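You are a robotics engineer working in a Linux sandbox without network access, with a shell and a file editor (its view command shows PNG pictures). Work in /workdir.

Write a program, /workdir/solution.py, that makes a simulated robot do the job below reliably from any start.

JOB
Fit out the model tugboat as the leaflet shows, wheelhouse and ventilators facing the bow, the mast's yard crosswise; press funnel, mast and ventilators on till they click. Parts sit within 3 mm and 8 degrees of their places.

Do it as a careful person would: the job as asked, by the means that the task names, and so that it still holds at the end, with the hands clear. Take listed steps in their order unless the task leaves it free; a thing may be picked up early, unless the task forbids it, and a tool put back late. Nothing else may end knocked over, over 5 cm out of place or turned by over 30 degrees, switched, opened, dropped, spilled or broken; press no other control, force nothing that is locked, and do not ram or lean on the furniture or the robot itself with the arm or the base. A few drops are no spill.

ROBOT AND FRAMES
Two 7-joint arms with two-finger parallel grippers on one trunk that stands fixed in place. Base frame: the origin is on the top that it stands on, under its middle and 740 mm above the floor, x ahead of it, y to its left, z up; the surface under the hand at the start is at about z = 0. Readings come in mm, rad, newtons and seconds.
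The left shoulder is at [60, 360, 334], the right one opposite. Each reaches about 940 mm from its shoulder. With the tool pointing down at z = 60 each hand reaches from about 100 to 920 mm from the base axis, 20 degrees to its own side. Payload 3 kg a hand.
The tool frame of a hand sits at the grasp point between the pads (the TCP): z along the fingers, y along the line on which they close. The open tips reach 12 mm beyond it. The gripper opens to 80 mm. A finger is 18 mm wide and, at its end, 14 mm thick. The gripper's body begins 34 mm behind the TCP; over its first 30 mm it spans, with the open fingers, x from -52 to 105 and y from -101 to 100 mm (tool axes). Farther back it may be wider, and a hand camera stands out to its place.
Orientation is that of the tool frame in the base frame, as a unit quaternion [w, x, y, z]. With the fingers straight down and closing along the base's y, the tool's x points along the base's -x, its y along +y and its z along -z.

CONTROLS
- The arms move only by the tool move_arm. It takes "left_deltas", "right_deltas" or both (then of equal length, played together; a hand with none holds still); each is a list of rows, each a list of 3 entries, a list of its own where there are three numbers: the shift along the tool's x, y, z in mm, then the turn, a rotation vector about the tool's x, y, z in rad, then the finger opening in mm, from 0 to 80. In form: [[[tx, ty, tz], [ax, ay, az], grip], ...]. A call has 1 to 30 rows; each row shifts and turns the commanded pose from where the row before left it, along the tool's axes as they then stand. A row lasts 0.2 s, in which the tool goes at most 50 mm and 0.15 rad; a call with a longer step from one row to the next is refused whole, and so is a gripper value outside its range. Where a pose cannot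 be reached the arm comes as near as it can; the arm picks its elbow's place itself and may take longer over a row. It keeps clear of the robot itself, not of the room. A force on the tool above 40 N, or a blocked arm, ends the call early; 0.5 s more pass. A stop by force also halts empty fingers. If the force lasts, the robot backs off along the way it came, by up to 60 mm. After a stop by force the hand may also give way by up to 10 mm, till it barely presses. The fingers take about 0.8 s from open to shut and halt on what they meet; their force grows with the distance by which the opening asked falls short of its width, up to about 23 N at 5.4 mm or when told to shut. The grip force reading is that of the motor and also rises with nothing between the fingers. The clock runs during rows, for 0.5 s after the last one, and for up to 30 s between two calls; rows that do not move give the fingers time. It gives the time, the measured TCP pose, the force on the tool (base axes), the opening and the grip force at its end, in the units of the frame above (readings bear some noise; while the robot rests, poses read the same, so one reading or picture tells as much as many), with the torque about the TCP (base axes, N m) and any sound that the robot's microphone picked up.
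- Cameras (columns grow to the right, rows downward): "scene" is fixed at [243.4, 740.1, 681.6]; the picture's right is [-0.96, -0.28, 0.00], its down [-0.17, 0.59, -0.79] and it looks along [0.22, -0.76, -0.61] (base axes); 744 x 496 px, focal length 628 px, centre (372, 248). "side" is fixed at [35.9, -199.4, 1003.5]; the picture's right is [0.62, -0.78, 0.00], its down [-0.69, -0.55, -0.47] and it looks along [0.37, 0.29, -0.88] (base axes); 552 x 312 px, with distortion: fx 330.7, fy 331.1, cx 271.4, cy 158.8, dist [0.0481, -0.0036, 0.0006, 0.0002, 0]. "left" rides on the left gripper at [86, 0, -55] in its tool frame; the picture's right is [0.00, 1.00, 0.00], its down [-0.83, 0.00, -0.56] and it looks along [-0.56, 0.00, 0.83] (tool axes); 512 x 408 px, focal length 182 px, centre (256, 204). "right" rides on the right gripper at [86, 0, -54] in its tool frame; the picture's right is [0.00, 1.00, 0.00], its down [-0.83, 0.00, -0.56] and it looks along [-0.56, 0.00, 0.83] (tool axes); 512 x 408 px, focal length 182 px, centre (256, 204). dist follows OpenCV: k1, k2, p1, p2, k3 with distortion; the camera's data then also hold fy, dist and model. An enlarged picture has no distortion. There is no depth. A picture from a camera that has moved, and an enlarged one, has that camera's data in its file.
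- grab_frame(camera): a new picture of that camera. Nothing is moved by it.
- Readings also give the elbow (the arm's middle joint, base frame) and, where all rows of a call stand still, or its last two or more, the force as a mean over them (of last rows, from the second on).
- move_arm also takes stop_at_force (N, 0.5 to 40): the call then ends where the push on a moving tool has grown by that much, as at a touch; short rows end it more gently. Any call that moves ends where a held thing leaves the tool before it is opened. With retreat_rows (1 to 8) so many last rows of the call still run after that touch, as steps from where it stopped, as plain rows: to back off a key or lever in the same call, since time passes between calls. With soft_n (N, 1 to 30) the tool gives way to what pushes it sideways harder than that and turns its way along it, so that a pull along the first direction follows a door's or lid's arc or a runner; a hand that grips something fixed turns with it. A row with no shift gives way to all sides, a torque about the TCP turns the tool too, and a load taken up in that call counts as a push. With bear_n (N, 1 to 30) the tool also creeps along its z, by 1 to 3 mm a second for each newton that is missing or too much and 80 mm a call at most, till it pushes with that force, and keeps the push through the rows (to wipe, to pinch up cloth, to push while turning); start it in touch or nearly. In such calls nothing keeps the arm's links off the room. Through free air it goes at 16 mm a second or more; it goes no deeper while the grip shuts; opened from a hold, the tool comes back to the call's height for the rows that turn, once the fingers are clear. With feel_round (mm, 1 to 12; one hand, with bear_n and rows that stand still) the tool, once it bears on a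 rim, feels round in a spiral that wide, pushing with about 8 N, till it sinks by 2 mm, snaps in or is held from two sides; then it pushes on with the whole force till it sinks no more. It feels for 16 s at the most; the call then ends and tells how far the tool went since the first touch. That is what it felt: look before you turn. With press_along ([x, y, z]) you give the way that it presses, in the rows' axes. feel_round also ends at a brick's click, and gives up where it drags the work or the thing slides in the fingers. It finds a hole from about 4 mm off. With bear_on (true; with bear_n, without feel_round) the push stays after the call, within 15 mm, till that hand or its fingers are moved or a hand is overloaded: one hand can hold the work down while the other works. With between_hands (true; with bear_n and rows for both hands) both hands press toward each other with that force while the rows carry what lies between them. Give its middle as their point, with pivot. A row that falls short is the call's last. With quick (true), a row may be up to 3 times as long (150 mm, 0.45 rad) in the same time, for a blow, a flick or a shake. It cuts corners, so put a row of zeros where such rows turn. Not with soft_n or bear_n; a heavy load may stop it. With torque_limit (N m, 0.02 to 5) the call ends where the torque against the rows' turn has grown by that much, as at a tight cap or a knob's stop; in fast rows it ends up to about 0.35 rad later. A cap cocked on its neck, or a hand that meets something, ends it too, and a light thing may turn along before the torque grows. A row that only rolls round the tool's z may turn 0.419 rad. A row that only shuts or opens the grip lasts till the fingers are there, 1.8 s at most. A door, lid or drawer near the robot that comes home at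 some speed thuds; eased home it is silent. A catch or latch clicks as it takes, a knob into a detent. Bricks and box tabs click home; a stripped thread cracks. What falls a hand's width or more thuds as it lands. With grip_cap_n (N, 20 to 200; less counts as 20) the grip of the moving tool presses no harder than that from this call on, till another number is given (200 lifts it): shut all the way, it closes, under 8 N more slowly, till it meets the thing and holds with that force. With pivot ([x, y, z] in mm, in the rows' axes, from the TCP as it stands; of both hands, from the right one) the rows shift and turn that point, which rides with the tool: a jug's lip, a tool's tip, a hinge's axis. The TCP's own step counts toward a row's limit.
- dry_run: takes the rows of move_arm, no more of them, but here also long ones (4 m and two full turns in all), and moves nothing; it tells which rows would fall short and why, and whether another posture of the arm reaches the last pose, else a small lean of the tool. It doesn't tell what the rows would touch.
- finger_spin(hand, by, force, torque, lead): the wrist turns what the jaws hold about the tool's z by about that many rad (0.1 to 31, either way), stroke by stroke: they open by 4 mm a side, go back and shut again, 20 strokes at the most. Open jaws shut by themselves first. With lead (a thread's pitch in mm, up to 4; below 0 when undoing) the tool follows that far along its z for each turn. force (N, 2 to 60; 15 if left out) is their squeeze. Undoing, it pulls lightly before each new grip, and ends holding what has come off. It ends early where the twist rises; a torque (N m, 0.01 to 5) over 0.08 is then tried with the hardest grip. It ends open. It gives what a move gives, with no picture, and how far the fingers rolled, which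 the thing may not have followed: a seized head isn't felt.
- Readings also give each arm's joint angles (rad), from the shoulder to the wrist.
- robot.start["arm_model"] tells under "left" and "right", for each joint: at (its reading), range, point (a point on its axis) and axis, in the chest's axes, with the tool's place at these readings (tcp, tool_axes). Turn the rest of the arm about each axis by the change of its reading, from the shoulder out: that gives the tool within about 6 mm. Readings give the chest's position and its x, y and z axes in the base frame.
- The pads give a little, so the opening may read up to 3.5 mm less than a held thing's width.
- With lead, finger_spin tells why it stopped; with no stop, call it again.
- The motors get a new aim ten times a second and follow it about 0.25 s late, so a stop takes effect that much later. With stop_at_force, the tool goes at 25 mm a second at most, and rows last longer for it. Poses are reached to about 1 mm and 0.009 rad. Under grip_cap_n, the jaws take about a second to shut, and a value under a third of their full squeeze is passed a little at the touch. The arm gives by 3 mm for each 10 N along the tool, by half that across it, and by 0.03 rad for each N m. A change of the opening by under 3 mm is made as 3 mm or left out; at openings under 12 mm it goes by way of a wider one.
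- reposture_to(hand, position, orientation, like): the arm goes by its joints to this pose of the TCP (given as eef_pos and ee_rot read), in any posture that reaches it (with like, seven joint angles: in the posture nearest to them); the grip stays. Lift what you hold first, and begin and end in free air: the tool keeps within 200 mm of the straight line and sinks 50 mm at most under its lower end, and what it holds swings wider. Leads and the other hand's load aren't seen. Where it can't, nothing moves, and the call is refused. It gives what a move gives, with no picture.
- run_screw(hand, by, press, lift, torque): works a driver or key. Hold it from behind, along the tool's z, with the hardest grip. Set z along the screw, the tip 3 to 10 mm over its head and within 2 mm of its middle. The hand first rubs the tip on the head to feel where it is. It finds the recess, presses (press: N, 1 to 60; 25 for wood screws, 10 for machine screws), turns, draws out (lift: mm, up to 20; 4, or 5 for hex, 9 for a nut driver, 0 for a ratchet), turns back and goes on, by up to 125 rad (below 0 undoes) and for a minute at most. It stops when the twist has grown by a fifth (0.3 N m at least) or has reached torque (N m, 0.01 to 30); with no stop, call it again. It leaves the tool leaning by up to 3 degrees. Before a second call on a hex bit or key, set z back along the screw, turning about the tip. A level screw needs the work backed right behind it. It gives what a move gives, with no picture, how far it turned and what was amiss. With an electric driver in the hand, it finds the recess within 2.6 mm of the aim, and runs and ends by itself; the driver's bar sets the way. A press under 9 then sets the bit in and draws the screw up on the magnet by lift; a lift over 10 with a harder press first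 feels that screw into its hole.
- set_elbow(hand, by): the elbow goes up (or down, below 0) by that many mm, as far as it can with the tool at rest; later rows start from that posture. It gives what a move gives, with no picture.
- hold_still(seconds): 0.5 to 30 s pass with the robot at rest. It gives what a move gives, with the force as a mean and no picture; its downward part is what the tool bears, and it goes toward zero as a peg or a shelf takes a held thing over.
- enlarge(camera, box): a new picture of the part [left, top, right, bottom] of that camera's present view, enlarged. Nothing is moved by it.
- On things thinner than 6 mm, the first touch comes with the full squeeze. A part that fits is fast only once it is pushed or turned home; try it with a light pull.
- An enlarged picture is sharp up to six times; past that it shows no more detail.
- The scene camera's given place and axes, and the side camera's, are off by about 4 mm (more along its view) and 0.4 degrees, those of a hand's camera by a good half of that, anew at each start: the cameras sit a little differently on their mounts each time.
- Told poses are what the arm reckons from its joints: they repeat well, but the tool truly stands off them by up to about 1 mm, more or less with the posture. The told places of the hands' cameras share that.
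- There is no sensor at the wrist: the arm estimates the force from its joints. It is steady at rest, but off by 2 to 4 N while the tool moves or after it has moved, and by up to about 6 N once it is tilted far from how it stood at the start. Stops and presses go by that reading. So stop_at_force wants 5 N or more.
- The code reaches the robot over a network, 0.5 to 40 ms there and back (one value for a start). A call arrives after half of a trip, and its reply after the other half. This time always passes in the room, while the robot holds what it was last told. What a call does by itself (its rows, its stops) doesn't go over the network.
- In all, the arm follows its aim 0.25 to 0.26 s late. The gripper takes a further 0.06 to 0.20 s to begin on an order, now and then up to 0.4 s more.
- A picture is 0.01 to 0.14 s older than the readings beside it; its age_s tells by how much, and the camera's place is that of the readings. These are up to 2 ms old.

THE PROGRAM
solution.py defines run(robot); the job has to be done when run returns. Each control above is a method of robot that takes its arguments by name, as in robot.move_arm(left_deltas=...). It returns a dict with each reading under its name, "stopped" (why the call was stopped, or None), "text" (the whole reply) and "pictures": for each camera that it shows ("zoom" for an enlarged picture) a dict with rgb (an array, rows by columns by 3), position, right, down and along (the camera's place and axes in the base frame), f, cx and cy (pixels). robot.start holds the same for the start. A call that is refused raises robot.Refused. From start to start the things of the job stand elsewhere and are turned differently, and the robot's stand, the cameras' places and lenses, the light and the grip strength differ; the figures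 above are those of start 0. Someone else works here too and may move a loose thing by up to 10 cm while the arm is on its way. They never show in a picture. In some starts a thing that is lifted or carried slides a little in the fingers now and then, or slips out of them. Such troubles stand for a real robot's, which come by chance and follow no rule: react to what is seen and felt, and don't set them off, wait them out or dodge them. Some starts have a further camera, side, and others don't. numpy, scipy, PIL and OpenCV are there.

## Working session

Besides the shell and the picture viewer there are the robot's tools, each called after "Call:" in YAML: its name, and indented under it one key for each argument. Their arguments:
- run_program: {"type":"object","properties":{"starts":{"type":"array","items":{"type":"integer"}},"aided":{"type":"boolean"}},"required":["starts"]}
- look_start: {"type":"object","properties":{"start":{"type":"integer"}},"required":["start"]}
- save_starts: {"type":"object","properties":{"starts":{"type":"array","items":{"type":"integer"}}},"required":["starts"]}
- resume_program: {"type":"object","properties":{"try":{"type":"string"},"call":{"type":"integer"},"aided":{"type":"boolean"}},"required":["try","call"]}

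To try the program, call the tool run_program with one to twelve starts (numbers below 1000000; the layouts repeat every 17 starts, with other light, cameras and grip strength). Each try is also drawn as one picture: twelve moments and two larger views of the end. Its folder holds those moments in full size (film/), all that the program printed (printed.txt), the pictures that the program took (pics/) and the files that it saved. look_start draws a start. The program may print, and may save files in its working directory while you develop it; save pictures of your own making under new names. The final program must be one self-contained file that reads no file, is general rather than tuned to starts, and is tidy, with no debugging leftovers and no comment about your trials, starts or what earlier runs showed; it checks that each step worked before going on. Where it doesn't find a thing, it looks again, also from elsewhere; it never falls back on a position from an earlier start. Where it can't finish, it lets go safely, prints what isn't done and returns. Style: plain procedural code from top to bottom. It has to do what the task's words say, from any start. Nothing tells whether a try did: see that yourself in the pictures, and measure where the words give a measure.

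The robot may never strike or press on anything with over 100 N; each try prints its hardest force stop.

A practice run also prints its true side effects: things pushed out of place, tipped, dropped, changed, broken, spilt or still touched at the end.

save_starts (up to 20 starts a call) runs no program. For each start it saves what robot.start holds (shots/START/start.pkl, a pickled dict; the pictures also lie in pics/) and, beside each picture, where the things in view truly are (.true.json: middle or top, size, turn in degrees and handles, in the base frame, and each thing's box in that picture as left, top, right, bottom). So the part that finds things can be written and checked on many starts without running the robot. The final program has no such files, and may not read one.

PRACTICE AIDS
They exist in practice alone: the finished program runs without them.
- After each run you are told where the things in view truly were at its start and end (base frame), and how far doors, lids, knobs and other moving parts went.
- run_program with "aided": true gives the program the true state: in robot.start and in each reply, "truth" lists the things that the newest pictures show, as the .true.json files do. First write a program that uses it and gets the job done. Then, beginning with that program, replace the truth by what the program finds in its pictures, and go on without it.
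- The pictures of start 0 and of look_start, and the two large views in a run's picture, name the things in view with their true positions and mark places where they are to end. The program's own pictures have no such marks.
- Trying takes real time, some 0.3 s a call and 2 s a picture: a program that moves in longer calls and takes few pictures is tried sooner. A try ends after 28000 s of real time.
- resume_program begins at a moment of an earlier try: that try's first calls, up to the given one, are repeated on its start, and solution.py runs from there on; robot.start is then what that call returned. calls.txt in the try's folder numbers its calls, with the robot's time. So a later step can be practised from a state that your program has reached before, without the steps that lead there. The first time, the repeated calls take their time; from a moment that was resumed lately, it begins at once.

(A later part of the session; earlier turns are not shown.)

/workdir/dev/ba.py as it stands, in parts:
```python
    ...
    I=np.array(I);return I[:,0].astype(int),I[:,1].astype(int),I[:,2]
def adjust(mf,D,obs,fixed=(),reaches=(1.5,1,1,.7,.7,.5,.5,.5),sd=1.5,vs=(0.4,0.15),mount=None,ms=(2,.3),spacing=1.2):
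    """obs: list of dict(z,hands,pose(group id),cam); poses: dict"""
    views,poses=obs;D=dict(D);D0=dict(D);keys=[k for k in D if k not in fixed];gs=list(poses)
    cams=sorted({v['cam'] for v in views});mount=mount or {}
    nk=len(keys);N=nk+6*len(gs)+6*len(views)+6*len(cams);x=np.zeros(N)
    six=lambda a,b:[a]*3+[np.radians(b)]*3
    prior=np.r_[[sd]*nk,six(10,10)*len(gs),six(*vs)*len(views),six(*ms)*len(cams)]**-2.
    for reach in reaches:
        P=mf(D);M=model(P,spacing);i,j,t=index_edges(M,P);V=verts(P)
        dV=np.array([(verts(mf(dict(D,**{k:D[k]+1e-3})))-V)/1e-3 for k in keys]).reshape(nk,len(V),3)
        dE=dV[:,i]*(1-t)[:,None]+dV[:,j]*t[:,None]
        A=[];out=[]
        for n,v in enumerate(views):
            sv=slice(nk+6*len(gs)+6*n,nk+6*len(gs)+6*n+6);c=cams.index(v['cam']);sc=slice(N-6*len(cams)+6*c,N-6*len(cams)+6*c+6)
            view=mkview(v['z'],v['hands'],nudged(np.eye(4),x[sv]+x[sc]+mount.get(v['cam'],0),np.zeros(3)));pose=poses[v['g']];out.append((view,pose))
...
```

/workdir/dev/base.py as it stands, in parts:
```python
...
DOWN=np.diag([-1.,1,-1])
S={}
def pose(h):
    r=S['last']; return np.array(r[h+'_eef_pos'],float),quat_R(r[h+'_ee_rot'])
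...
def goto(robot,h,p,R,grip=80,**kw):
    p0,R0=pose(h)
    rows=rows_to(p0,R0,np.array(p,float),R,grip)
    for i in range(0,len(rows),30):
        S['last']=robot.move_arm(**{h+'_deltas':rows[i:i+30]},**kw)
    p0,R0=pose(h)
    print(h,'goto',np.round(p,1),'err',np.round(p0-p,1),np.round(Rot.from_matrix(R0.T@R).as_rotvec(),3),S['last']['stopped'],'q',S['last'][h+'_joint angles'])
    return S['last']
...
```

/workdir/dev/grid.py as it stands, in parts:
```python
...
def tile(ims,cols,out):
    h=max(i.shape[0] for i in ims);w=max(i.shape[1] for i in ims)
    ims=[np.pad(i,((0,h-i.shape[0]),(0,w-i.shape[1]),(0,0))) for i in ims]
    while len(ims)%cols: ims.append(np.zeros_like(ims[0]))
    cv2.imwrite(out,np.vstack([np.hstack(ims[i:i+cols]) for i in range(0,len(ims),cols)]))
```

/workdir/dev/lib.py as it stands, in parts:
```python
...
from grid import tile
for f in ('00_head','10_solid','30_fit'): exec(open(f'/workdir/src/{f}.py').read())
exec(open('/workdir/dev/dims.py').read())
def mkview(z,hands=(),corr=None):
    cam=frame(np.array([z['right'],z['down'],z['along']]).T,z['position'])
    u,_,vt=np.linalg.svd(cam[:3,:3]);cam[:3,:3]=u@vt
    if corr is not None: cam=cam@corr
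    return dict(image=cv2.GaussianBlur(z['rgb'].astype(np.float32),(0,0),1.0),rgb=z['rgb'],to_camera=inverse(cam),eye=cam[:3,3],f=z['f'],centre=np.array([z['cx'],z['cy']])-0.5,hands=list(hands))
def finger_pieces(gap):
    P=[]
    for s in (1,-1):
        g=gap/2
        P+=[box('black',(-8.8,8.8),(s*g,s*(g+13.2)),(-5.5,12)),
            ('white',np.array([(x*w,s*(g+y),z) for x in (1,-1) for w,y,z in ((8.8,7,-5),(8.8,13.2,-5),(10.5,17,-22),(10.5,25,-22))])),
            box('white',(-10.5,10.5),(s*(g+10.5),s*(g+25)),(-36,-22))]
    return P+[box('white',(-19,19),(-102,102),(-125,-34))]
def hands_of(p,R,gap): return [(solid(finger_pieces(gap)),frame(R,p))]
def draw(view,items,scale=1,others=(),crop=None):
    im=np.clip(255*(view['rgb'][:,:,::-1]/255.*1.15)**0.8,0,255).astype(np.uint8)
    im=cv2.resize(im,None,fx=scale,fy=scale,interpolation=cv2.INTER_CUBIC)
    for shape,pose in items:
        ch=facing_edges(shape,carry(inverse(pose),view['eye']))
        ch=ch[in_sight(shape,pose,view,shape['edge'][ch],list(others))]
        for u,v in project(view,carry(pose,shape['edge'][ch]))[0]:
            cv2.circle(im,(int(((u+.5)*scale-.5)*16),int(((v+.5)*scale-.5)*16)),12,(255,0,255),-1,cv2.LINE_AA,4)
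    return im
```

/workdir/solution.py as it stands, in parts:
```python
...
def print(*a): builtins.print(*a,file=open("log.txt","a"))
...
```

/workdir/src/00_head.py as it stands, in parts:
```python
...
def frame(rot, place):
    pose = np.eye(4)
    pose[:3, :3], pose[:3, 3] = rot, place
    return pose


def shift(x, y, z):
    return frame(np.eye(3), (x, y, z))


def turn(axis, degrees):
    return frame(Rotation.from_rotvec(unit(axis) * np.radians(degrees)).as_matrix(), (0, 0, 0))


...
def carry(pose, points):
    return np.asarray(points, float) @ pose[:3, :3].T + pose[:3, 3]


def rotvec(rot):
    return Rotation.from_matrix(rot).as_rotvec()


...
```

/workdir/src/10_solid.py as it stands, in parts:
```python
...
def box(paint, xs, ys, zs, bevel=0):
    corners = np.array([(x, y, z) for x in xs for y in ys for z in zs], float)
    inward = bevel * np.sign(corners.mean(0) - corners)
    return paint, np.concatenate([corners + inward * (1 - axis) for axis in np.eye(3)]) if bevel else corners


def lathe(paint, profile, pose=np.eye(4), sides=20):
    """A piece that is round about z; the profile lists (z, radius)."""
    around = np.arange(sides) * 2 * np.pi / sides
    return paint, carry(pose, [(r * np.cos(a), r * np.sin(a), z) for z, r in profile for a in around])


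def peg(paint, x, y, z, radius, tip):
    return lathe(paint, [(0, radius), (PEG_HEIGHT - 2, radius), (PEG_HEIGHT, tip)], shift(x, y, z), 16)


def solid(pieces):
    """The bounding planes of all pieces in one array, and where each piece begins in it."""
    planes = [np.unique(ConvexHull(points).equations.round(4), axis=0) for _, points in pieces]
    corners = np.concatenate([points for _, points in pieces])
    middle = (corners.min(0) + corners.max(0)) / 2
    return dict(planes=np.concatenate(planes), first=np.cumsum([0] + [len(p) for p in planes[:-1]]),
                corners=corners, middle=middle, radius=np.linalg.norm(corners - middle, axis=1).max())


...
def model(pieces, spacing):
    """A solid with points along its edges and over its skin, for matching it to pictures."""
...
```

View /tmp/m.png

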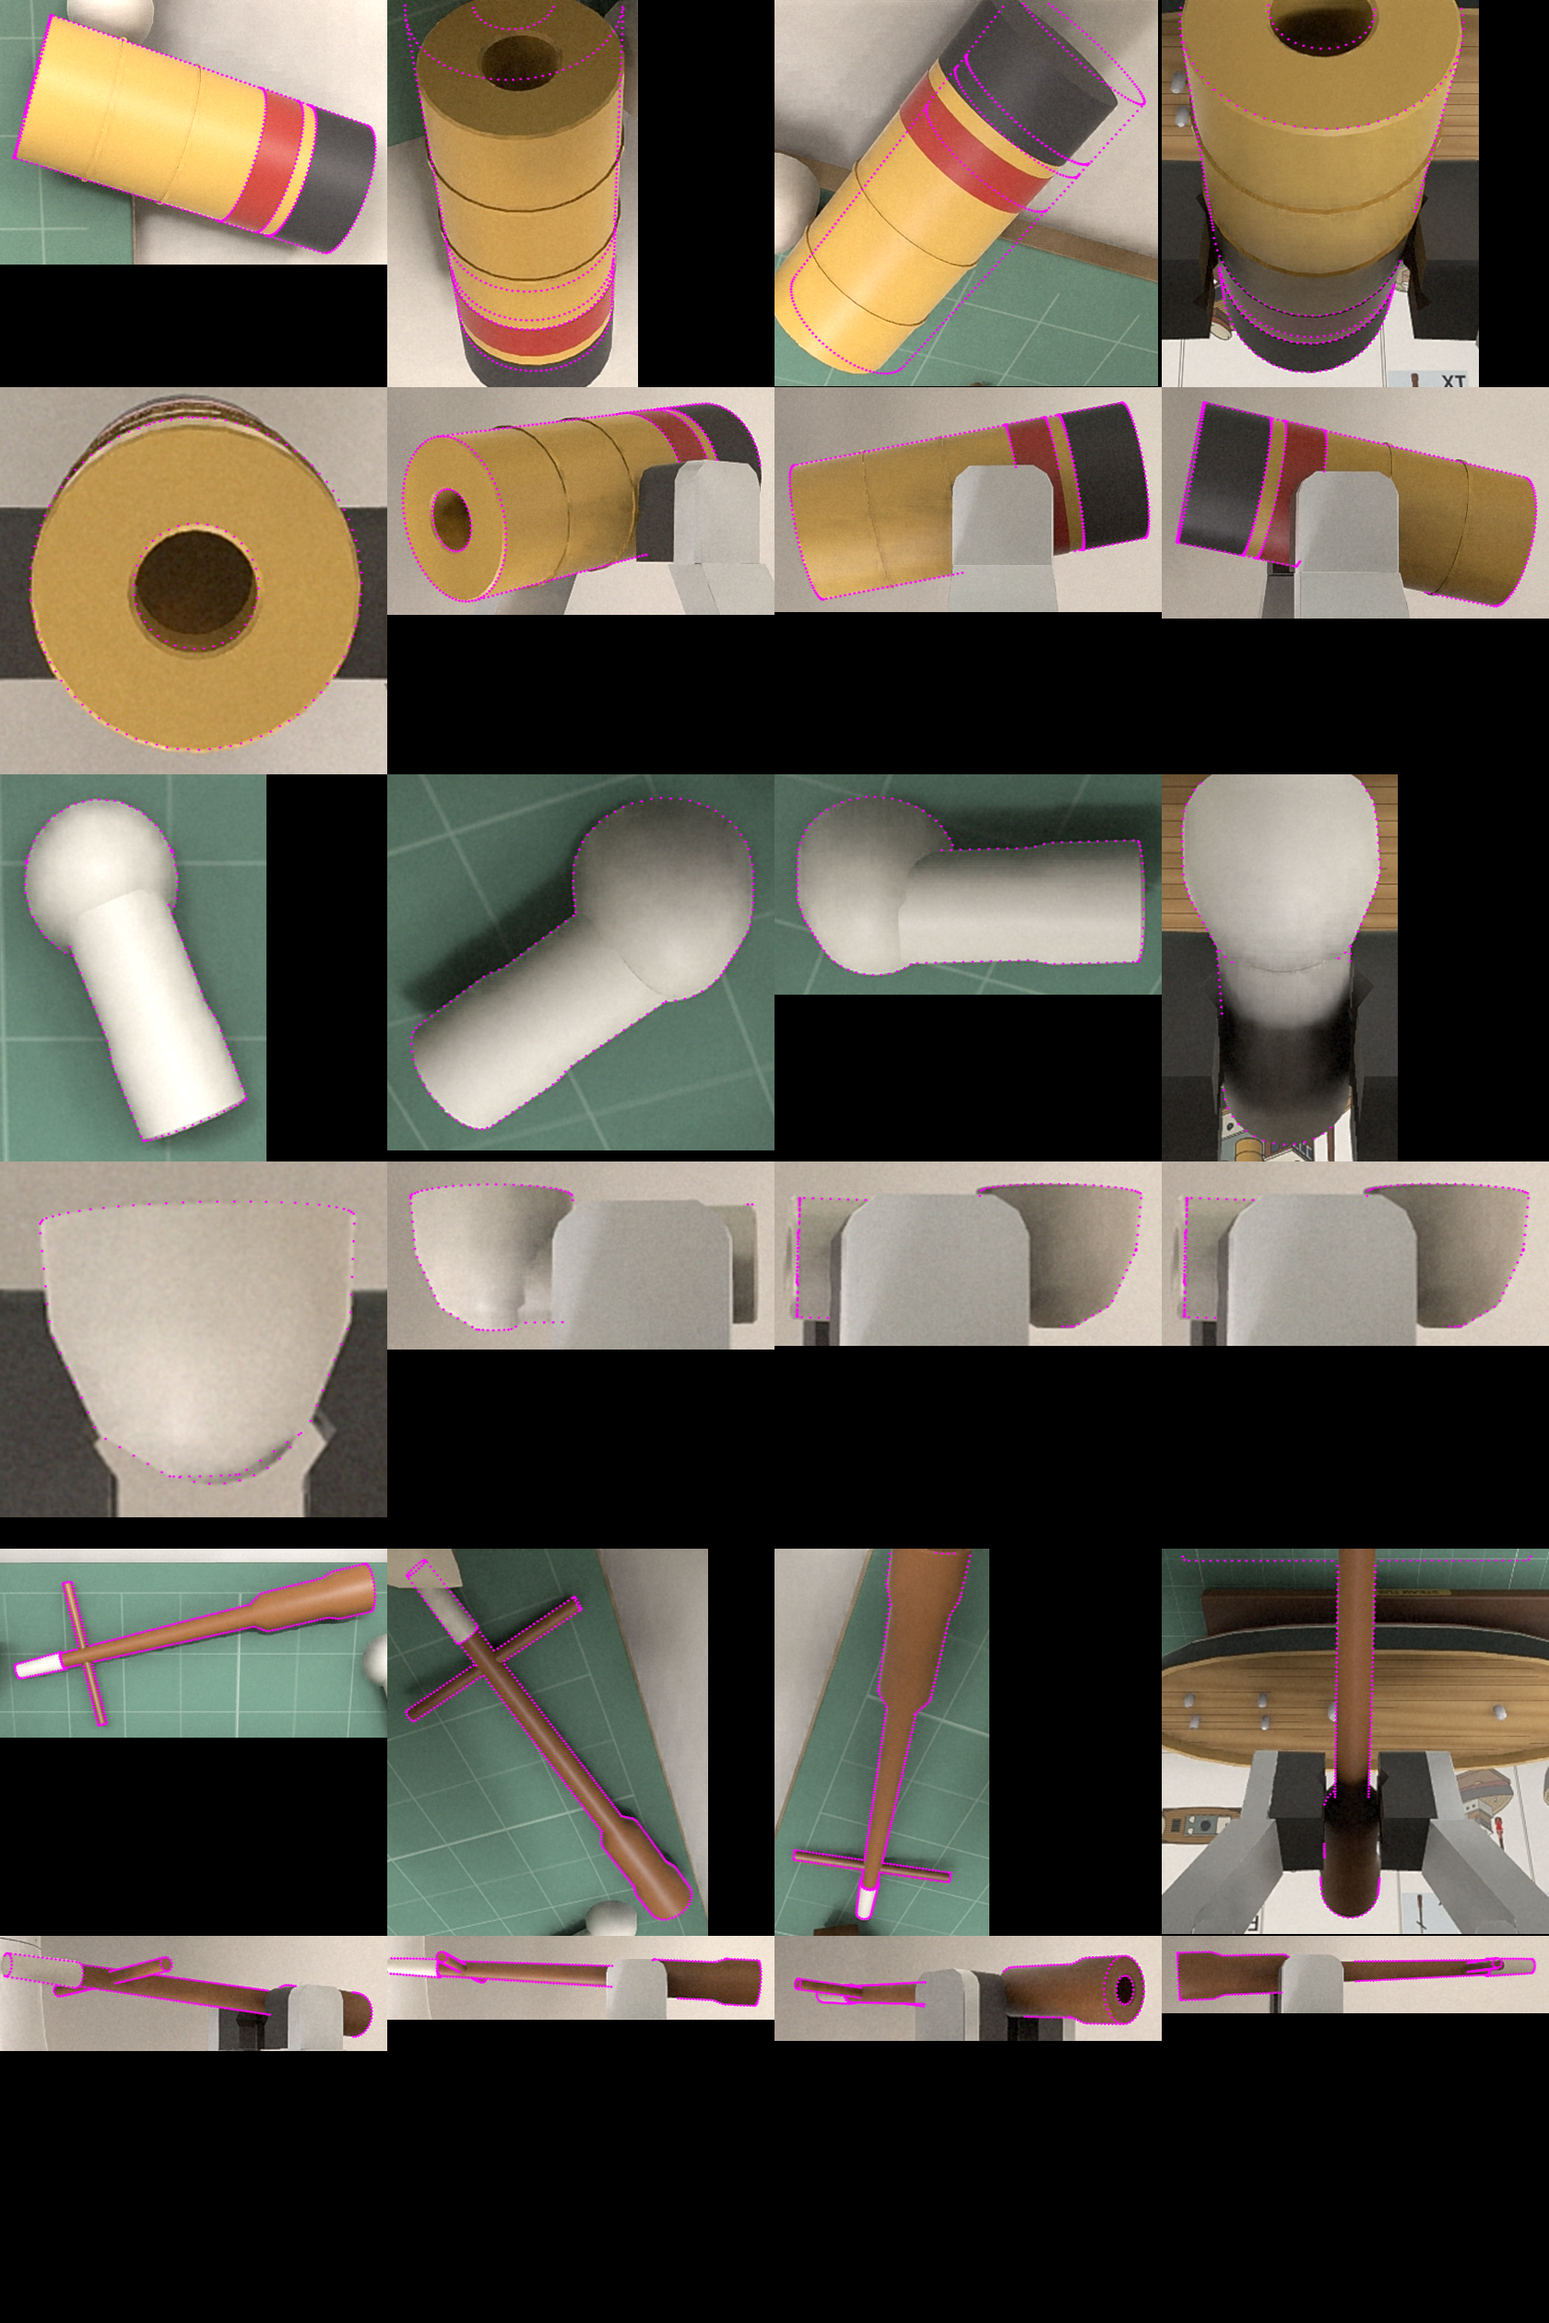

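```bash
cd /workdir && python3 - <<'E'
s=open('src/10_solid.py').read()
i=s.index('def peg(');j=s.index('def solid(')
s=s[:i]+'''def peg(paint, place, radius, height=8):
    return lathe(paint, [(0, radius), (height - 1.8, radius), (height, radius - 1.2)], shift(*place), 16)


'''+s[j:]
open('src/10_solid.py','w').write(s)
E
cat > src/20_models.py <<'E'
# ---------------------------------------------------------------- the kit and the gripper

PAINTS = ["white", "cream", "slate", "steel", "glass", "black", "yellow", "brass", "red", "orange", "brown",
          "rope", "green", "deck"]
ALONG_X, ALONG_Y = turn(Y, 90), turn(X, -90)
SIDES = (1, -1)
DECK_HEIGHT, BOARD_HEIGHT = 76, 9


def outline(stations):
    """A closed boat-shaped outline from (place along, half breadth) pairs."""
    half = np.array(stations, float)
    return np.r_[half, half[-2:0:-1] * (1, -1)]


def layer(points, scale, z):
    return np.c_[points * scale, np.full(len(points), z)]


def hull_pieces():
    rim = outline([(-161, 0), (-157, 13.95), (-145.1, 26.5), (-125.9, 36.5), (-100.5, 43.35), (-69.9, 47.05),
                   (-35.8, 48.4), (0, 48.5), (35.8, 47.55), (69.9, 43), (100.4, 34.35), (125.8, 23),
                   (145.3, 11.3), (161.1, 0)])
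    pieces = [("deck", np.r_[layer(rim, 1, 0), layer(rim, 0.962, -16)])]
    for k in range(len(rim)):
        span = rim[[k - 1, k]]
        pieces.append(("deck", np.concatenate([layer(span, s, z) for s in (1, (0.974, 0.945)) for z in (0, 8)])))
    pieces += [peg("steel", (x, 9 * s, 0), 2.5) for x in (-122, -80) for s in SIDES]
    return pieces + [peg("steel", (-38, 0, 0), 4.5), peg("steel", (58, 0, 0), 3), peg("steel", (106, 0, 0), 3, 9)]


def deckhouse_pieces():
    pieces = [box("white", (-65, 65), (-26, 26), (0, 25.98), 1.5), box("slate", (-62.5, 62.5), (-23.5, 23.5), (25, 26)),
              box("brown", (3, 15), (-26.2, 26.2), (2, 22)), peg("white", (-8, 0, 26), 5, 9)]
    pieces += [peg("white", (x, y * s, 26), 2.5) for x, y in ((43, 10), (-49, 15)) for s in SIDES]
    return pieces + [lathe("glass", [(-26.3, 3.7), (26.3, 3.7)], shift(x, 0, 16) @ ALONG_Y, 12)
                     for x in (-50, -32, -14, 32, 50)]


def wheelhouse_pieces():
    pieces = [box("brown", (-16.9, 16.9), (-19.9, 19.9), (0, 36)), box("white", (-18.5, 18.5), (-21.5, 21.5), (36, 38.5)),
              lathe("brass", [(5.7, 2), (7.7, 4), (13.7, 4)], shift(0, 0, 45) @ ALONG_X, 12)]
    pieces += [box("glass", (x, x + 10), (-20.2, 20.2), (20, 32)) for x in (-9, 4)]
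    return pieces + [box("glass", (16, 17.2), (y - 4.8, y + 4.8), (20, 32)) for y in (-11.5, 0, 11.5)]


def winch_pieces():
    return [box("green", (-10.9, 10.9), (-16.9, 16.9), (0, 10.6)),
            lathe("rope", [(-12.9, 7.9), (12.9, 7.9)], shift(0, 0, 20.6) @ ALONG_Y),
            *[box("green", (-8.9, 8.9), (13.1 * s, 17 * s), (9.6, 29.7), 1.2) for s in SIDES]]


def lifeboat_pieces():
    plan = outline([(-30, 0), (-27.7, 5.9), (-21.2, 10), (-11.5, 11.8), (0, 12), (11.5, 11.1), (21.2, 7.3),
                    (27.7, 2.45), (30.1, 0)])[:, ::-1]
    return [box("brown", (-7.9, 7.9), (-16, 16), (0, 10.6)),
            ("orange", np.r_[layer(plan, (0.33, 0.73), 9.8), layer(plan, (0.7, 0.9), 13.7), layer(plan, 1, 24)]),
            ("cream", np.r_[layer(plan, 1, 24), layer(plan, (0.6, 0.87), 27)])]


def funnel_pieces():
    bands = (("yellow", 0, 55, 14), ("red", 44, 52, 14.1), ("black", 55, 68, 14.05), ("black", -0.1, 1, 5.3))
    return [lathe(paint, [(low, radius), (high, radius)], sides=32) for paint, low, high, radius in bands]


def vent_pieces():
    head = shift(0, 0, 29) @ ALONG_X
    return [lathe("white", [(0, 6.55), (9.7, 6.55), (11.6, 6.05)]), lathe("white", [(11.6, 6.05), (26, 6.05)]),
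            lathe("white", [(-6.7, 2.1), (-4.2, 6), (1.9, 8.65), (8, 9.05)], head),
            lathe("red", [(7, 7.5), (8.1, 7.5)], head), lathe("black", [(-0.1, 2.8), (1, 2.8)])]


def mast_pieces():
    return [lathe("brown", [(0, 7.5), (10.3, 7.5), (14, 6.25)]), lathe("brown", [(14, 6.25), (34, 6.2), (38, 3.55)]),
            lathe("brown", [(38, 3.55), (104, 2.5)]), lathe("white", [(104, 3), (120, 2.5)]),
            lathe("brown", [(-24, 1.5), (24, 1.5)], shift(0, 0, 96) @ ALONG_Y, 12), lathe("black", [(-0.1, 3.3), (1, 3.3)])]


SHAPES = dict(hull=model(hull_pieces(), 3), deckhouse=model(deckhouse_pieces(), 2), wheelhouse=model(wheelhouse_pieces(), 1.5),
              winch=model(winch_pieces(), 1.2), lifeboat=model(lifeboat_pieces(), 1.2), funnel=model(funnel_pieces(), 1.5),
              vent=model(vent_pieces(), 1), mast=model(mast_pieces(), 1.2))


E
cd dev && sed -i "s/for f in ('00_head','10_solid','30_fit')/for f in ('00_head','10_solid','20_models','30_fit')/; /dims.py/d" lib.py && cat > /tmp/a.py <<'E'
import sys,time; sys.path.insert(0,'/workdir/dev')
t=time.time()
from lib import *
print(time.time()-t,{k:(len(m['edge']),len(m['skin']),len(m['planes'])) for k,m in SHAPES.items()})
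ims=[]
for s in (0,3,7,12):
    bx,by,tr,D=pickle.load(open(glob.glob(f'/workdir/runs/00[78]_start{s}/survey.pkl')[0],'rb'))
    z=[d for d in D if d[2][1]==225][0][3]
    ims.append(z['rgb'][:,:,::-1])
for s in (0,5):
    d=pickle.load(open(f'/workdir/shots/{s}/start.pkl','rb'))
    for h in ('left','right'):
        ims.append(cv2.resize(d['pictures'][h]['rgb'][205:341,141:371,::-1],None,fx=512/230,fy=512/230,interpolation=cv2.INTER_CUBIC))
tile(ims,4,'/tmp/m.png')
E
python3 /tmp/a.py
```

```text
1.0632705688476562 {'hull': (2610, 7814, 422), 'deckhouse': (1748, 7134, 278), 'wheelhouse': (832, 4138, 68), 'winch': (1180, 4043, 80), 'lifeboat': (1152, 3425, 106), 'funnel': (1888, 3230, 136), 'vent': (1145, 1957, 170), 'mast': (2782, 2581, 164)}
```

View /tmp/m.png

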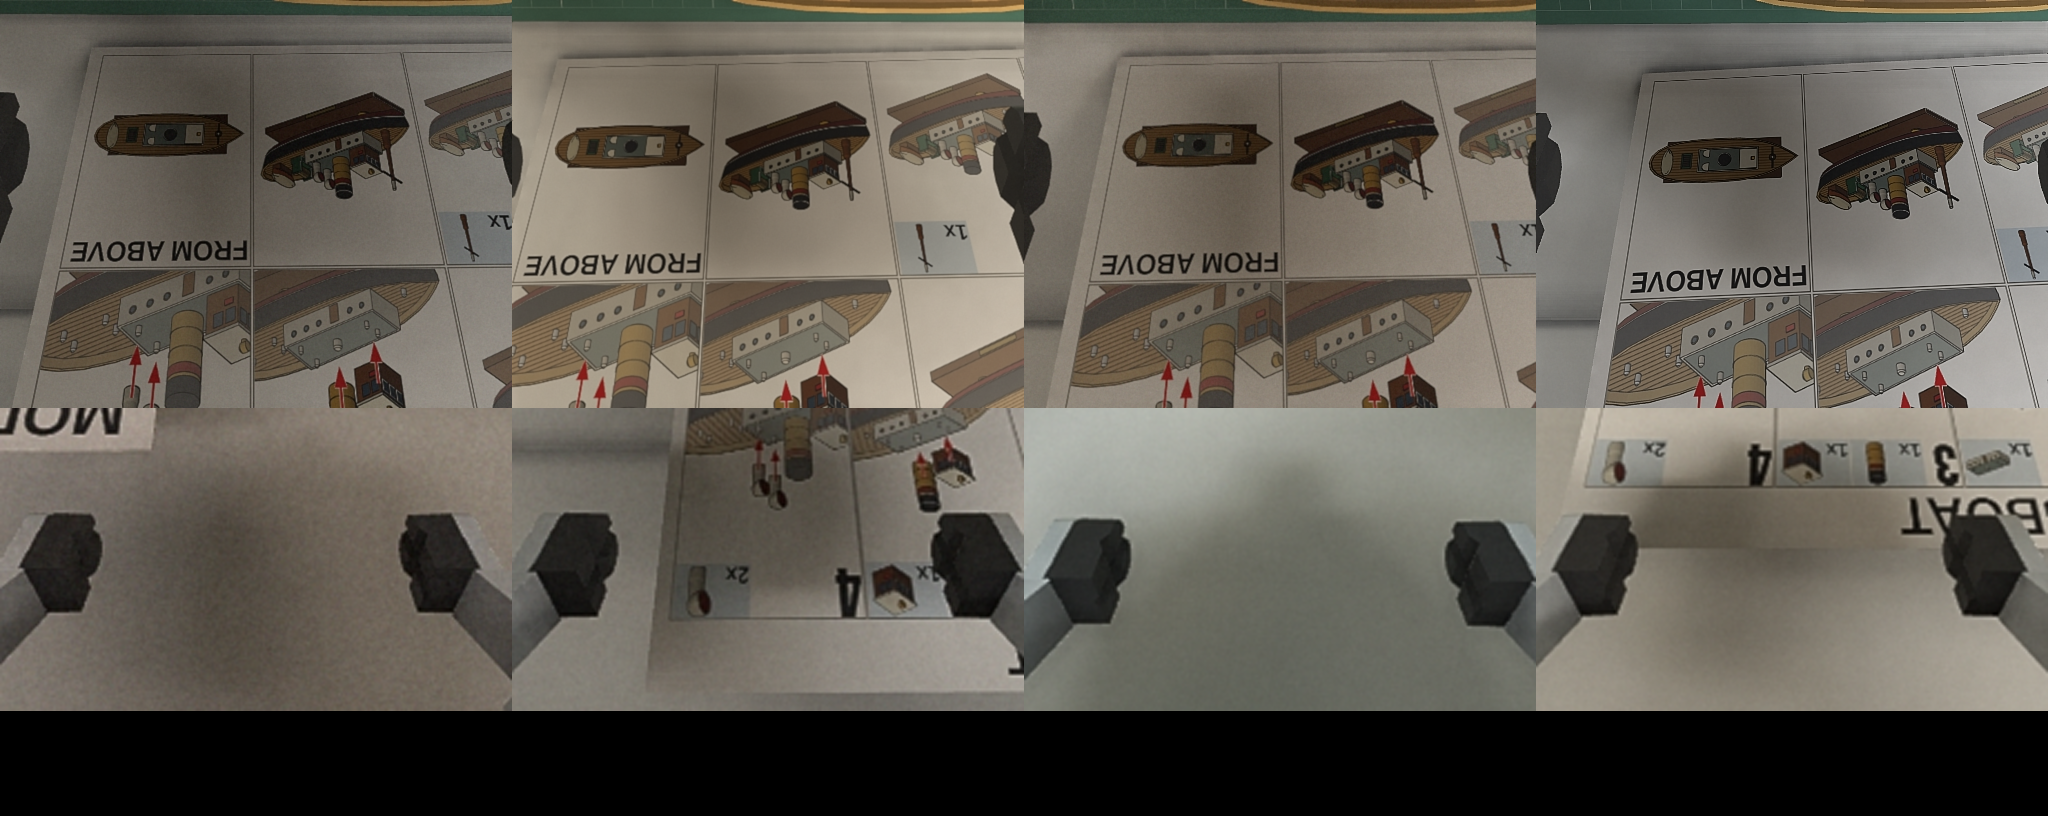

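```bash
cd /workdir && cat dev/base.py dev/kin0.py > solution.py && cat >> solution.py <<'E'
def run(robot):
    S['last']=robot.start; D=[]
    for h in ('left','right'): goto(robot,h,pose(h)[0]*[1,1,0]+[0,0,350],DOWN)
    for g,box in ((80,[146,200,366,375]),(30,[181,225,331,345]),(0,[196,235,316,331])):
        S['last']=robot.move_arm(left_deltas=[[[0,0,0],[0,0,0],g]]*4,right_deltas=[[[0,0,0],[0,0,0],g]]*4)
        for h in ('left','right'):
            r=robot.enlarge(camera=h,box=box);D.append((h,S['last'][h+'_finger_gap'],r['pictures']['zoom'],pose(h)))
    pickle.dump(D,open('fingers.pkl','wb'))
E
sed -i "s/^    print(h,'goto'.*$//" solution.py
```

```text
(no output)
```

Call:
run_program:
  starts: [0,1,2]
  aided: true

```text
start 0: the program ran to its end; ended at 7 s after 11 calls; force stops 0; side effects: none; picture: runs/009_start0/film.png
truly, at the start (base frame, mm): deckhouse middle [242.0, 92.0, 27.0], turned 15.0 degrees; wheelhouse middle [288.0, -250.0, 34.0], turned 122.0 degrees; towing winch middle [446.0, -273.0, 24.0], turned 34.0 degrees; lifeboat middle [253.0, -137.0, 23.0], turned -148.0 degrees; funnel middle [406.0, 280.0, 20.0], turned 168.0 degrees; cowl ventilator middle [370.0, 265.0, 16.0], turned 126.0 degrees; cowl ventilator middle [256.0, 22.0, 16.0], turned 22.0 degrees; mast middle [237.0, -52.0, 14.0], turned -133.0 degrees; tugboat leaflet middle [614.0, 0.0, 133.0], turned -89.0 degrees; tugboat hull middle [410.0, -9.0, 47.0], turned -90.0 degrees; green project board middle [355.0, -9.0, 9.0], turned -90.0 degrees
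truly, at the end (base frame, mm): deckhouse middle [242.0, 92.0, 27.0], turned 15.0 degrees; wheelhouse middle [288.0, -250.0, 34.0], turned 122.0 degrees; towing winch middle [446.0, -273.0, 24.0], turned 34.0 degrees; lifeboat middle [253.0, -137.0, 23.0], turned -148.0 degrees; funnel middle [406.0, 280.0, 20.0], turned 168.0 degrees; cowl ventilator middle [370.0, 265.0, 16.0], turned 126.0 degrees; cowl ventilator middle [256.0, 22.0, 16.0], turned 22.0 degrees; mast middle [237.0, -52.0, 14.0], turned -133.0 degrees; tugboat leaflet middle [614.0, 0.0, 133.0], turned -89.0 degrees; tugboat hull middle [410.0, -9.0, 47.0], turned -90.0 degrees; green project board middle [355.0, -9.0, 9.0], turned -90.0 degrees

start 1: the program ran to its end; ended at 7 s after 11 calls; force stops 0; side effects: none; picture: runs/009_start1/film.png
truly, at the start (base frame, mm): deckhouse middle [307.0, 91.0, 27.0], turned -91.0 degrees; wheelhouse middle [198.0, 46.0, 30.0], turned 132.0 degrees; towing winch middle [508.0, -227.0, 20.0], turned 76.0 degrees; lifeboat middle [258.0, -167.0, 23.0], turned 30.0 degrees; funnel middle [334.0, 312.0, 23.0], turned -35.0 degrees; cowl ventilator middle [302.0, 215.0, 16.0], turned -140.0 degrees; cowl ventilator middle [437.0, 305.0, 16.0], turned -165.0 degrees; mast middle [395.0, -195.0, 14.0], turned 30.0 degrees; tugboat leaflet middle [619.0, 54.0, 133.0], turned -87.0 degrees; tugboat hull middle [410.0, 41.0, 47.0], turned -90.0 degrees; green project board middle [355.0, 41.0, 9.0], turned -90.0 degrees
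truly, at the end (base frame, mm): deckhouse middle [307.0, 91.0, 27.0], turned -91.0 degrees; wheelhouse middle [198.0, 46.0, 30.0], turned 132.0 degrees; towing winch middle [508.0, -227.0, 20.0], turned 76.0 degrees; lifeboat middle [258.0, -167.0, 23.0], turned 30.0 degrees; funnel middle [334.0, 312.0, 23.0], turned -35.0 degrees; cowl ventilator middle [302.0, 215.0, 16.0], turned -140.0 degrees; cowl ventilator middle [437.0, 305.0, 16.0], turned -165.0 degrees; mast middle [395.0, -195.0, 14.0], turned 30.0 degrees; tugboat leaflet middle [619.0, 54.0, 133.0], turned -87.0 degrees; tugboat hull middle [410.0, 41.0, 47.0], turned -90.0 degrees; green project board middle [355.0, 41.0, 9.0], turned -90.0 degrees

start 2: the program ran to its end; ended at 7 s after 11 calls; force stops 0; side effects: none; picture: runs/009_start2/film.png
truly, at the start (base frame, mm): deckhouse middle [203.0, 52.0, 27.0], turned 106.0 degrees; wheelhouse middle [230.0, -229.0, 34.0], turned -162.0 degrees; towing winch middle [276.0, -129.0, 24.0], turned 75.0 degrees; lifeboat middle [226.0, -304.0, 23.0], turned -44.0 degrees; funnel middle [287.0, 195.0, 23.0], turned 24.0 degrees; cowl ventilator middle [277.0, -14.0, 16.0], turned -129.0 degrees; cowl ventilator middle [286.0, 47.0, 16.0], turned 0.0 degrees; mast middle [287.0, -308.0, 14.0], turned -96.0 degrees; tugboat leaflet middle [560.0, -102.0, 133.0], turned -91.0 degrees; tugboat hull middle [360.0, -59.0, 47.0], turned -90.0 degrees; green project board middle [305.0, -59.0, 9.0], turned -90.0 degrees
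truly, at the end (base frame, mm): deckhouse middle [203.0, 52.0, 27.0], turned 106.0 degrees; wheelhouse middle [230.0, -229.0, 34.0], turned -162.0 degrees; towing winch middle [276.0, -129.0, 24.0], turned 75.0 degrees; lifeboat middle [226.0, -304.0, 23.0], turned -44.0 degrees; funnel middle [287.0, 195.0, 23.0], turned 24.0 degrees; cowl ventilator middle [277.0, -14.0, 16.0], turned -129.0 degrees; cowl ventilator middle [286.0, 47.0, 16.0], turned 0.0 degrees; mast middle [287.0, -308.0, 14.0], turned -96.0 degrees; tugboat leaflet middle [560.0, -102.0, 133.0], turned -91.0 degrees; tugboat hull middle [360.0, -59.0, 47.0], turned -90.0 degrees
```

```bash
cd /workdir/dev && cat > /tmp/a.py <<'E'
import sys,time; sys.path.insert(0,'/workdir/dev')
from lib import *
D=pickle.load(open('/workdir/runs/009_start2/fingers.pkl','rb'))
tile([np.clip(255*(D[i][2]['rgb'][60:360,:,::-1]/255.)**.55,0,255).astype(np.uint8) for i in (0,2,4)],3,'/tmp/m.png');print([d[1] for d in D])
E
python3 /tmp/a.py
```

```text
[79.9, 79.9, 30.6, 30.2, 0.0, 0.0]
```

View /tmp/m.png

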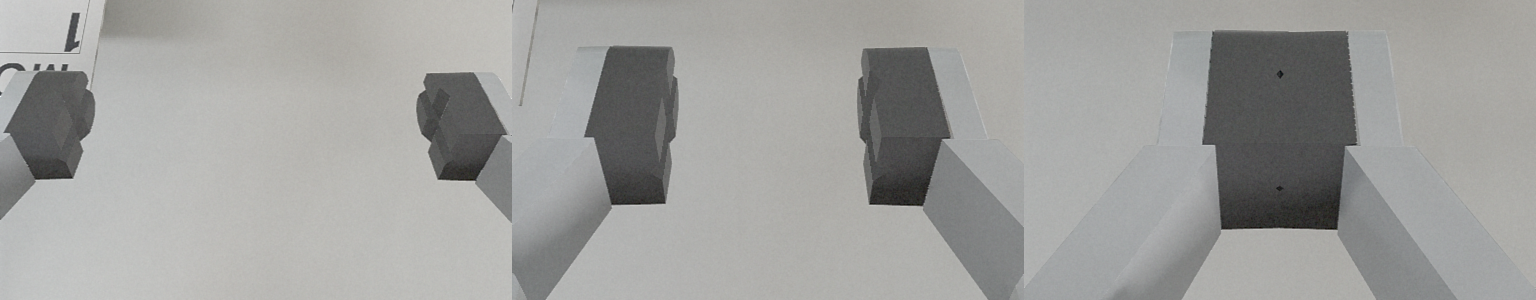

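```bash
cd /workdir/dev && sed -i 's/spacing=1.2):/spacing=1.2,ps=(10,10)):/; s/six(10,10)\*len(gs)/six(*ps)*len(gs)/' ba.py && cat > cal_f.py <<'E'
from ba import *
np.set_printoptions(precision=2,suppress=True,linewidth=150)
from scipy.spatial.transform import Rotation as Rot
def m_f(d):
    prof=[(s*x,z) for s in (1,-1) for x,z in ((d['w'],d['z0']),(d['w'],d['z1']),(d['w1'],12))]
    return [('black',np.array([(x,y,z) for x,z in prof for y in (d['y0'],d['y1'])])),
            ('white',np.array([(x,y,z) for x,z in prof for y in (d['y1'],d['y2'])])),
            ('steel',np.array([(s*w,y,z) for s in (1,-1) for w,y,z in ((d['w'],d['a0'],d['z0']),(d['w'],d['y2'],d['z0']),(d['w2'],d['a1'],-22),(d['w2'],d['a2'],-22))]))]
D=dict(w=8.8,z0=-5.5,z1=9.5,w1=6,y0=0,y1=7.7,y2=12.5,a0=6.5,w2=10.3,a1=16,a2=24.5)
V=[];poses={}
def add(z,p,R,g,cam):
    for k in (0,180):
        poses[len(V)]=frame(R,p)@turn(Z,k)@shift(0,g/2,0);V.append(dict(z=z,hands=[],g=len(V),cam=cam))
for s in range(17):
    d=pickle.load(open(f'/workdir/shots/{s}/start.pkl','rb'))
    for h in ('left','right'):
        q=d[h+'_ee_rot'];add(d['pictures'][h],d[h+'_eef_pos'],Rot.from_quat(list(q[1:])+[q[0]]).as_matrix(),80,f'{s:02d}{h}')
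for s in range(3):
    for h,g,z,(p,R) in pickle.load(open(f'/workdir/runs/009_start{s}/fingers.pkl','rb'))[:4]: add(z,p,R,g if g<70 else 80,f'{s:02d}{h}')
# coarse mount per camera
M=model(m_f(D),1);mount={}
def both(g): return model([(c,carry(turn(Z,k)@shift(0,g/2,0),p)) for k in (0,180) for c,p in m_f(D)],1)
B=both(80)
for i in range(0,68,2):
    v=mkview(V[i]['z']);T=poses[i]@shift(0,-40,0)
    best=max((fit(B,T@shift(*o),[v],reaches=(4,3,2,1.5,1),leeway=(3,.01),play=.001) for o in ((0,0,0),(2,0,3),(-2,0,-3),(0,3,0),(0,-3,0))),key=lambda r:r[1])
    mount[V[i]['cam']]=np.r_[v['to_camera'][:3,:3]@(T[:3,3]-best[0][:3,3]),0,0,0]
m0=np.array([mount[c] for c in sorted(mount)]);print(m0[:,:3].mean(0),m0[:,:3].std(0))
D,M,out,m,vs=adjust(m_f,D,(V,poses),reaches=(1.5,1,1,.7,.7,.5,.5),vs=(.03,.01),ms=(3,.25),mount=mount,ps=(.03,.01),spacing=1)
m=m.reshape(-1,6)+m0;print(m[:,:3].mean(0),m[:,:3].std(0),np.degrees(m[:,3:]).std(0));print(m[:6])
tile([draw(out[i][0],[(M,out[i][1]),(M,out[i+1][1])],1.4)[80:500] for i in (84,88)],2,'/tmp/m.png')
E
timeout 550 python3 cal_f.py
```

```text
[-0.21  1.34  3.13] [1.88 1.74 2.66]
med 0.14 w=8.57 z0=-4.96 z1=9.89 w1=6.40 y0=-0.10 y1=9.33 y2=14.27 a0=8.04 w2=10.43 a1=17.20 a2=25.43
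[-0.24  0.16  1.16] [1.89 1.74 2.73] [0.08 0.08 0.14]
[[ 0.45  1.94 -1.36  0.   -0.   -0.  ]
 [-0.32  1.55  3.57  0.   -0.   -0.  ]
 [-1.77  1.76 -0.17 -0.    0.   -0.  ]
 [-0.31  0.04  2.42 -0.    0.   -0.  ]
 [-1.68  0.74  1.59  0.    0.   -0.  ]
 [ 2.06 -1.59 -0.42 -0.   -0.   -0.  ]]
```

View /tmp/m.png

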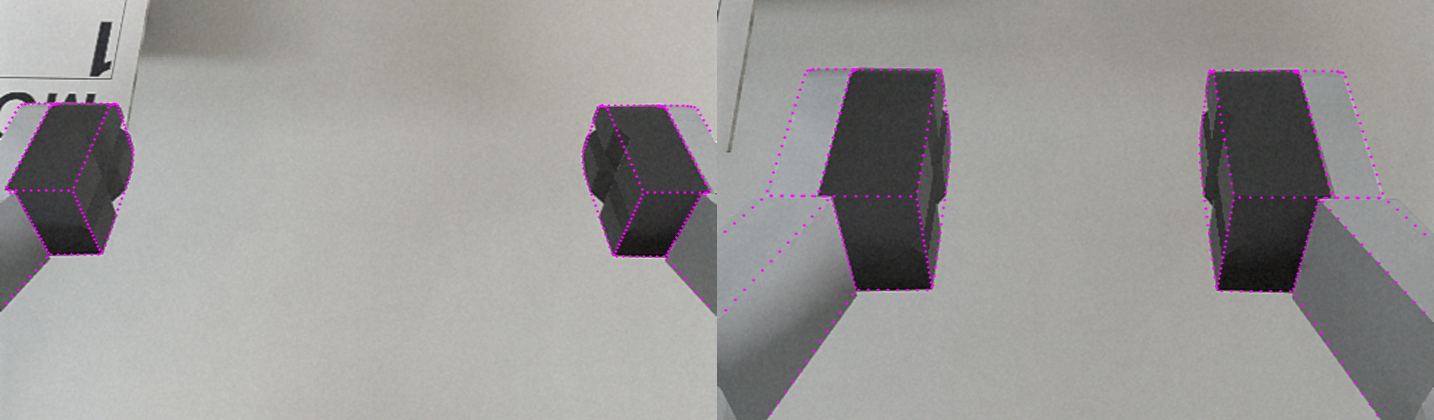

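```bash
cd /workdir && python3 - <<'E'
s=open('src/20_models.py').read()
s=s.replace('''SHAPES = dict(''','''def finger_pieces(gap):
    side = [(s * x, z) for s in SIDES for x, z in ((8.6, -5), (8.6, 9.9), (6.4, 12))]
    finger = [("black", [(x, y, z) for x, z in side for y in (0, 9.3)]),
              ("white", [(x, y, z) for x, z in side for y in (9.3, 14.2)]),
              ("steel", [(s * x, y, z) for s in SIDES
                         for x, y, z in ((8.6, 8, -5), (8.6, 14.2, -5), (10.4, 17.2, -22), (10.4, 25.4, -22))])]
    return [(paint, (np.array(points) + (0, gap / 2, 0)) * (1, s, 1)) for s in SIDES for paint, points in finger]


def hand_pieces(gap):
    """Fingers, palm, the box and the camera on it, and the wrist, in the tool frame."""
    stalk = [(x, y, z + dz) for x, z in ((20, -112), (90, -68)) for y in (-6, 6) for dz in (-8, 8)]
    return finger_pieces(gap) + [box("steel", (-10.5, 10.5), (s * (gap / 2 + 11), s * (gap / 2 + 25.4)), (-36, -22))
                                 for s in SIDES] + [
        box("white", (-19, 19), (-102, 102), (-125, -34)), box("black", (-52, -19), (-18, 18), (-80, -45)),
        box("black", (82, 106), (-14, 14), (-78, -52)), ("black", np.array(stalk, float)),
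        lathe("white", [(-230, 58), (-135, 58), (-100, 42)], sides=8)]


SHAPES = dict(''')
open('src/20_models.py','w').write(s)
s=open('dev/lib.py').read()
i=s.index('def finger_pieces');j=s.index('def hands_of')
s=s[:i]+s[j:]
s=s.replace("solid(finger_pieces(gap))","solid(hand_pieces(gap)[:9])")
s+='''
def quatR(q): return Rotation.from_quat(list(q[1:])+[q[0]]).as_matrix()
def survey(s): return pickle.load(open(glob.glob(f'/workdir/runs/00[78]_start{s}/survey.pkl')[0],'rb'))
'''
open('dev/lib.py','w').write(s)
E
cat > /tmp/a.py <<'E'
import sys,time; sys.path.insert(0,'/workdir/dev')
from lib import *
np.set_printoptions(precision=1,suppress=True,linewidth=170)
B=model(finger_pieces(80),1);MO={};E=[]
for s in range(17):
    d=pickle.load(open(f'/workdir/shots/{s}/start.pkl','rb'));bx,by,tr,D=survey(s);o=''
    for h in ('left','right'):
        v=mkview(d['pictures'][h]);T=frame(quatR(d[h+'_ee_rot']),d[h+'_eef_pos'])
        best=max((fit(B,T@shift(*o),[v],reaches=(4,3,2,1.5,1),leeway=(3,.01),play=.001) for o in ((0,0,0),(2,0,3),(-2,0,-3),(0,3,0),(0,-3,0))),key=lambda r:r[1])
        m=v['to_camera'][:3,:3]@(T[:3,3]-best[0][:3,3]);MO[s,h]=m
        V=[mkview(x[3],corr=shift(*m)) for x in D if x[0]==h and x[2][1]<200]
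        H=shift(bx+55,by,76)@turn(Z,90)
        P,q=fit(SHAPES['hull'],H,V,reaches=(5,3,2,1.5,1),leeway=(5,.5))
        e=P[:3,3]-H[:3,3];E.append(e)
        o+=f' {h[0]} {m} {best[1]:.2f} -> {e} {np.degrees(rotvec(P[:3,:3]@H[:3,:3].T))} {q:.2f}'
    print(s,o)
E=np.array(E);print(E[0::2].mean(0),E[0::2].std(0),E[1::2].mean(0),E[1::2].std(0))
pickle.dump(MO,open('/workdir/dev/mounts.pkl','wb'))
E
python3 /tmp/a.py
```

```text
0  l [ 0.5  1.9 -1.4] 0.53 -> [-0.1  0.9 -3.1] [-0.  -0.7 -0.1] 0.88 r [-0.8  1.4  3.4] 0.55 -> [-0.4  0.7 -1.1] [ 0.  -0.3 -0.1] 0.86
1  l [-1.7  2.  -0.5] 0.56 -> [-0.  -0.3 -1.4] [-0.3 -0.5 -0.1] 0.88 r [0.2 0.3 2.1] 0.51 -> [-1.  -0.1 -1.5] [-0.1 -0.2  0. ] 0.83
2  l [-1.2  0.6  1.4] 0.56 -> [ 0.2 -0.1 -1.4] [-0.3 -0.7 -0.4] 0.87 r [ 1.8 -1.4 -0.6] 0.55 -> [-0.5  1.1 -0.5] [ 0.2  0.  -0. ] 0.86
3  l [ 0.3 -0.3  2.8] 0.52 -> [ 1.1  0.2 -1.3] [-0.2 -0.8 -0.1] 0.78 r [2.9 0.  3.4] 0.52 -> [-0.5 -0.2 -1.3] [ 0.1 -0.4 -0. ] 0.83
4  l [-0.4  3.5  2.3] 0.56 -> [-0.7  0.8 -2.7] [-0.  -0.3  0. ] 0.89 r [-2.1 -0.8  0.2] 0.53 -> [ 0.3 -0.8 -1.2] [-0.2 -0.5  0.1] 0.85
5  l [-0.4  1.9  4.1] 0.50 -> [-0.7  0.9 -2.5] [ 0.  -0.6 -0.4] 0.87 r [-1.4  0.1  1.5] 0.53 -> [-0.8 -0.4 -1.6] [ 0.  -0.2 -0.1] 0.85
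6  l [-1.7 -0.3 -1.2] 0.53 -> [ 2.4  0.6 -0.7] [-0.2 -0.9  0.3] 0.87 r [ 0.1 -0.2  3.2] 0.56 -> [-1.1  1.1 -1.1] [ 0.2 -0.3  0.2] 0.86
7  l [-3.8  3.1 -1.1] 0.54 -> [ 0.5  0.1 -2.5] [-0.1 -0.5  0.2] 0.89 r [-0.6 -2.   4. ] 0.54 -> [-0.1 -1.1 -0.8] [-0.2 -0.4  0. ] 0.84
8  l [-1.1 -1.   2. ] 0.51 -> [-0.3 -0.5 -2. ] [ 0.1 -0.7 -0. ] 0.65 r [-2.  -2.6 -0. ] 0.54 -> [-0.   1.2  0.1] [ 0.3 -0.5  0.3] 0.84
9  l [0.1 2.3 0.9] 0.45 -> [-1.2  0.1 -2.4] [ 0.  -0.6 -0.5] 0.80 r [ 1.5 -1.4  1.5] 0.52 -> [-0.4 -1.3 -1.3] [-0.1 -0.5  0.1] 0.84
10  l [ 1.9  1.  -4.4] 0.55 -> [-0.7  0.4 -0.7] [-0.2 -0.5 -0.2] 0.86 r [-3.2  3.3 -2.5] 0.56 -> [ 0.8 -0.2 -1.3] [-0.  -0.4 -0.1] 0.88
11  l [-0.6  0.8 -5.9] 0.55 -> [ 0.4  2.1 -2.9] [ 0.1 -0.7 -0.2] 0.87 r [ 0.  -5.4 -1.5] 0.47 -> [-0.6 -0.3 -1.3] [-0.  -0.5  0.1] 0.78
12  l [ 1.4  0.5 -1.2] 0.54 -> [ 0.9 -0.5 -1.2] [-0.3 -0.5 -0. ] 0.90 r [-2.1  0.2  5.9] 0.53 -> [-0.2  0.2 -1.6] [ 0.1 -0.5  0.2] 0.87
13  l [ 4.7  0.3 -1.3] 0.53 -> [-0.9  0.  -1.5] [ 0.4  0.  -0. ] 0.73 r [-2.4 -0.   3.2] 0.55 -> [-1.3 -0.2 -1.9] [-0.1 -0.2 -0.1] 0.83
14  l [-2.  -1.5  4.4] 0.57 -> [ 0.2  0.7 -2.1] [-0.2 -0.4 -0.2] 0.89 r [ 1.3  0.6 -1.6] 0.48 -> [ 0.  -0.4 -1.5] [ 0.1 -0.3 -0.3] 0.87
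15  l [ 3.7 -1.7  3. ] 0.50 -> [ 0.1  1.1 -2. ] [ 0.1 -0.8 -0.3] 0.88 r [-1.   1.6  0.8] 0.52 -> [-0.3 -0.6 -2.3] [-0.2 -0.5 -0.1] 0.84
16  l [ 2.1 -0.5  5.6] 0.56 -> [ 0.2 -0.6 -1.6] [-0.4 -0.6  0. ] 0.86 r [-2.   0.2  4.3] 0.58 -> [-0.5 -1.4 -1.6] [-0.1 -0.1 -0.1] 0.84
[ 0.1  0.3 -1.9] [0.8 0.7 0.7] [-0.4 -0.2 -1.3] [0.5 0.8 0.5]
```

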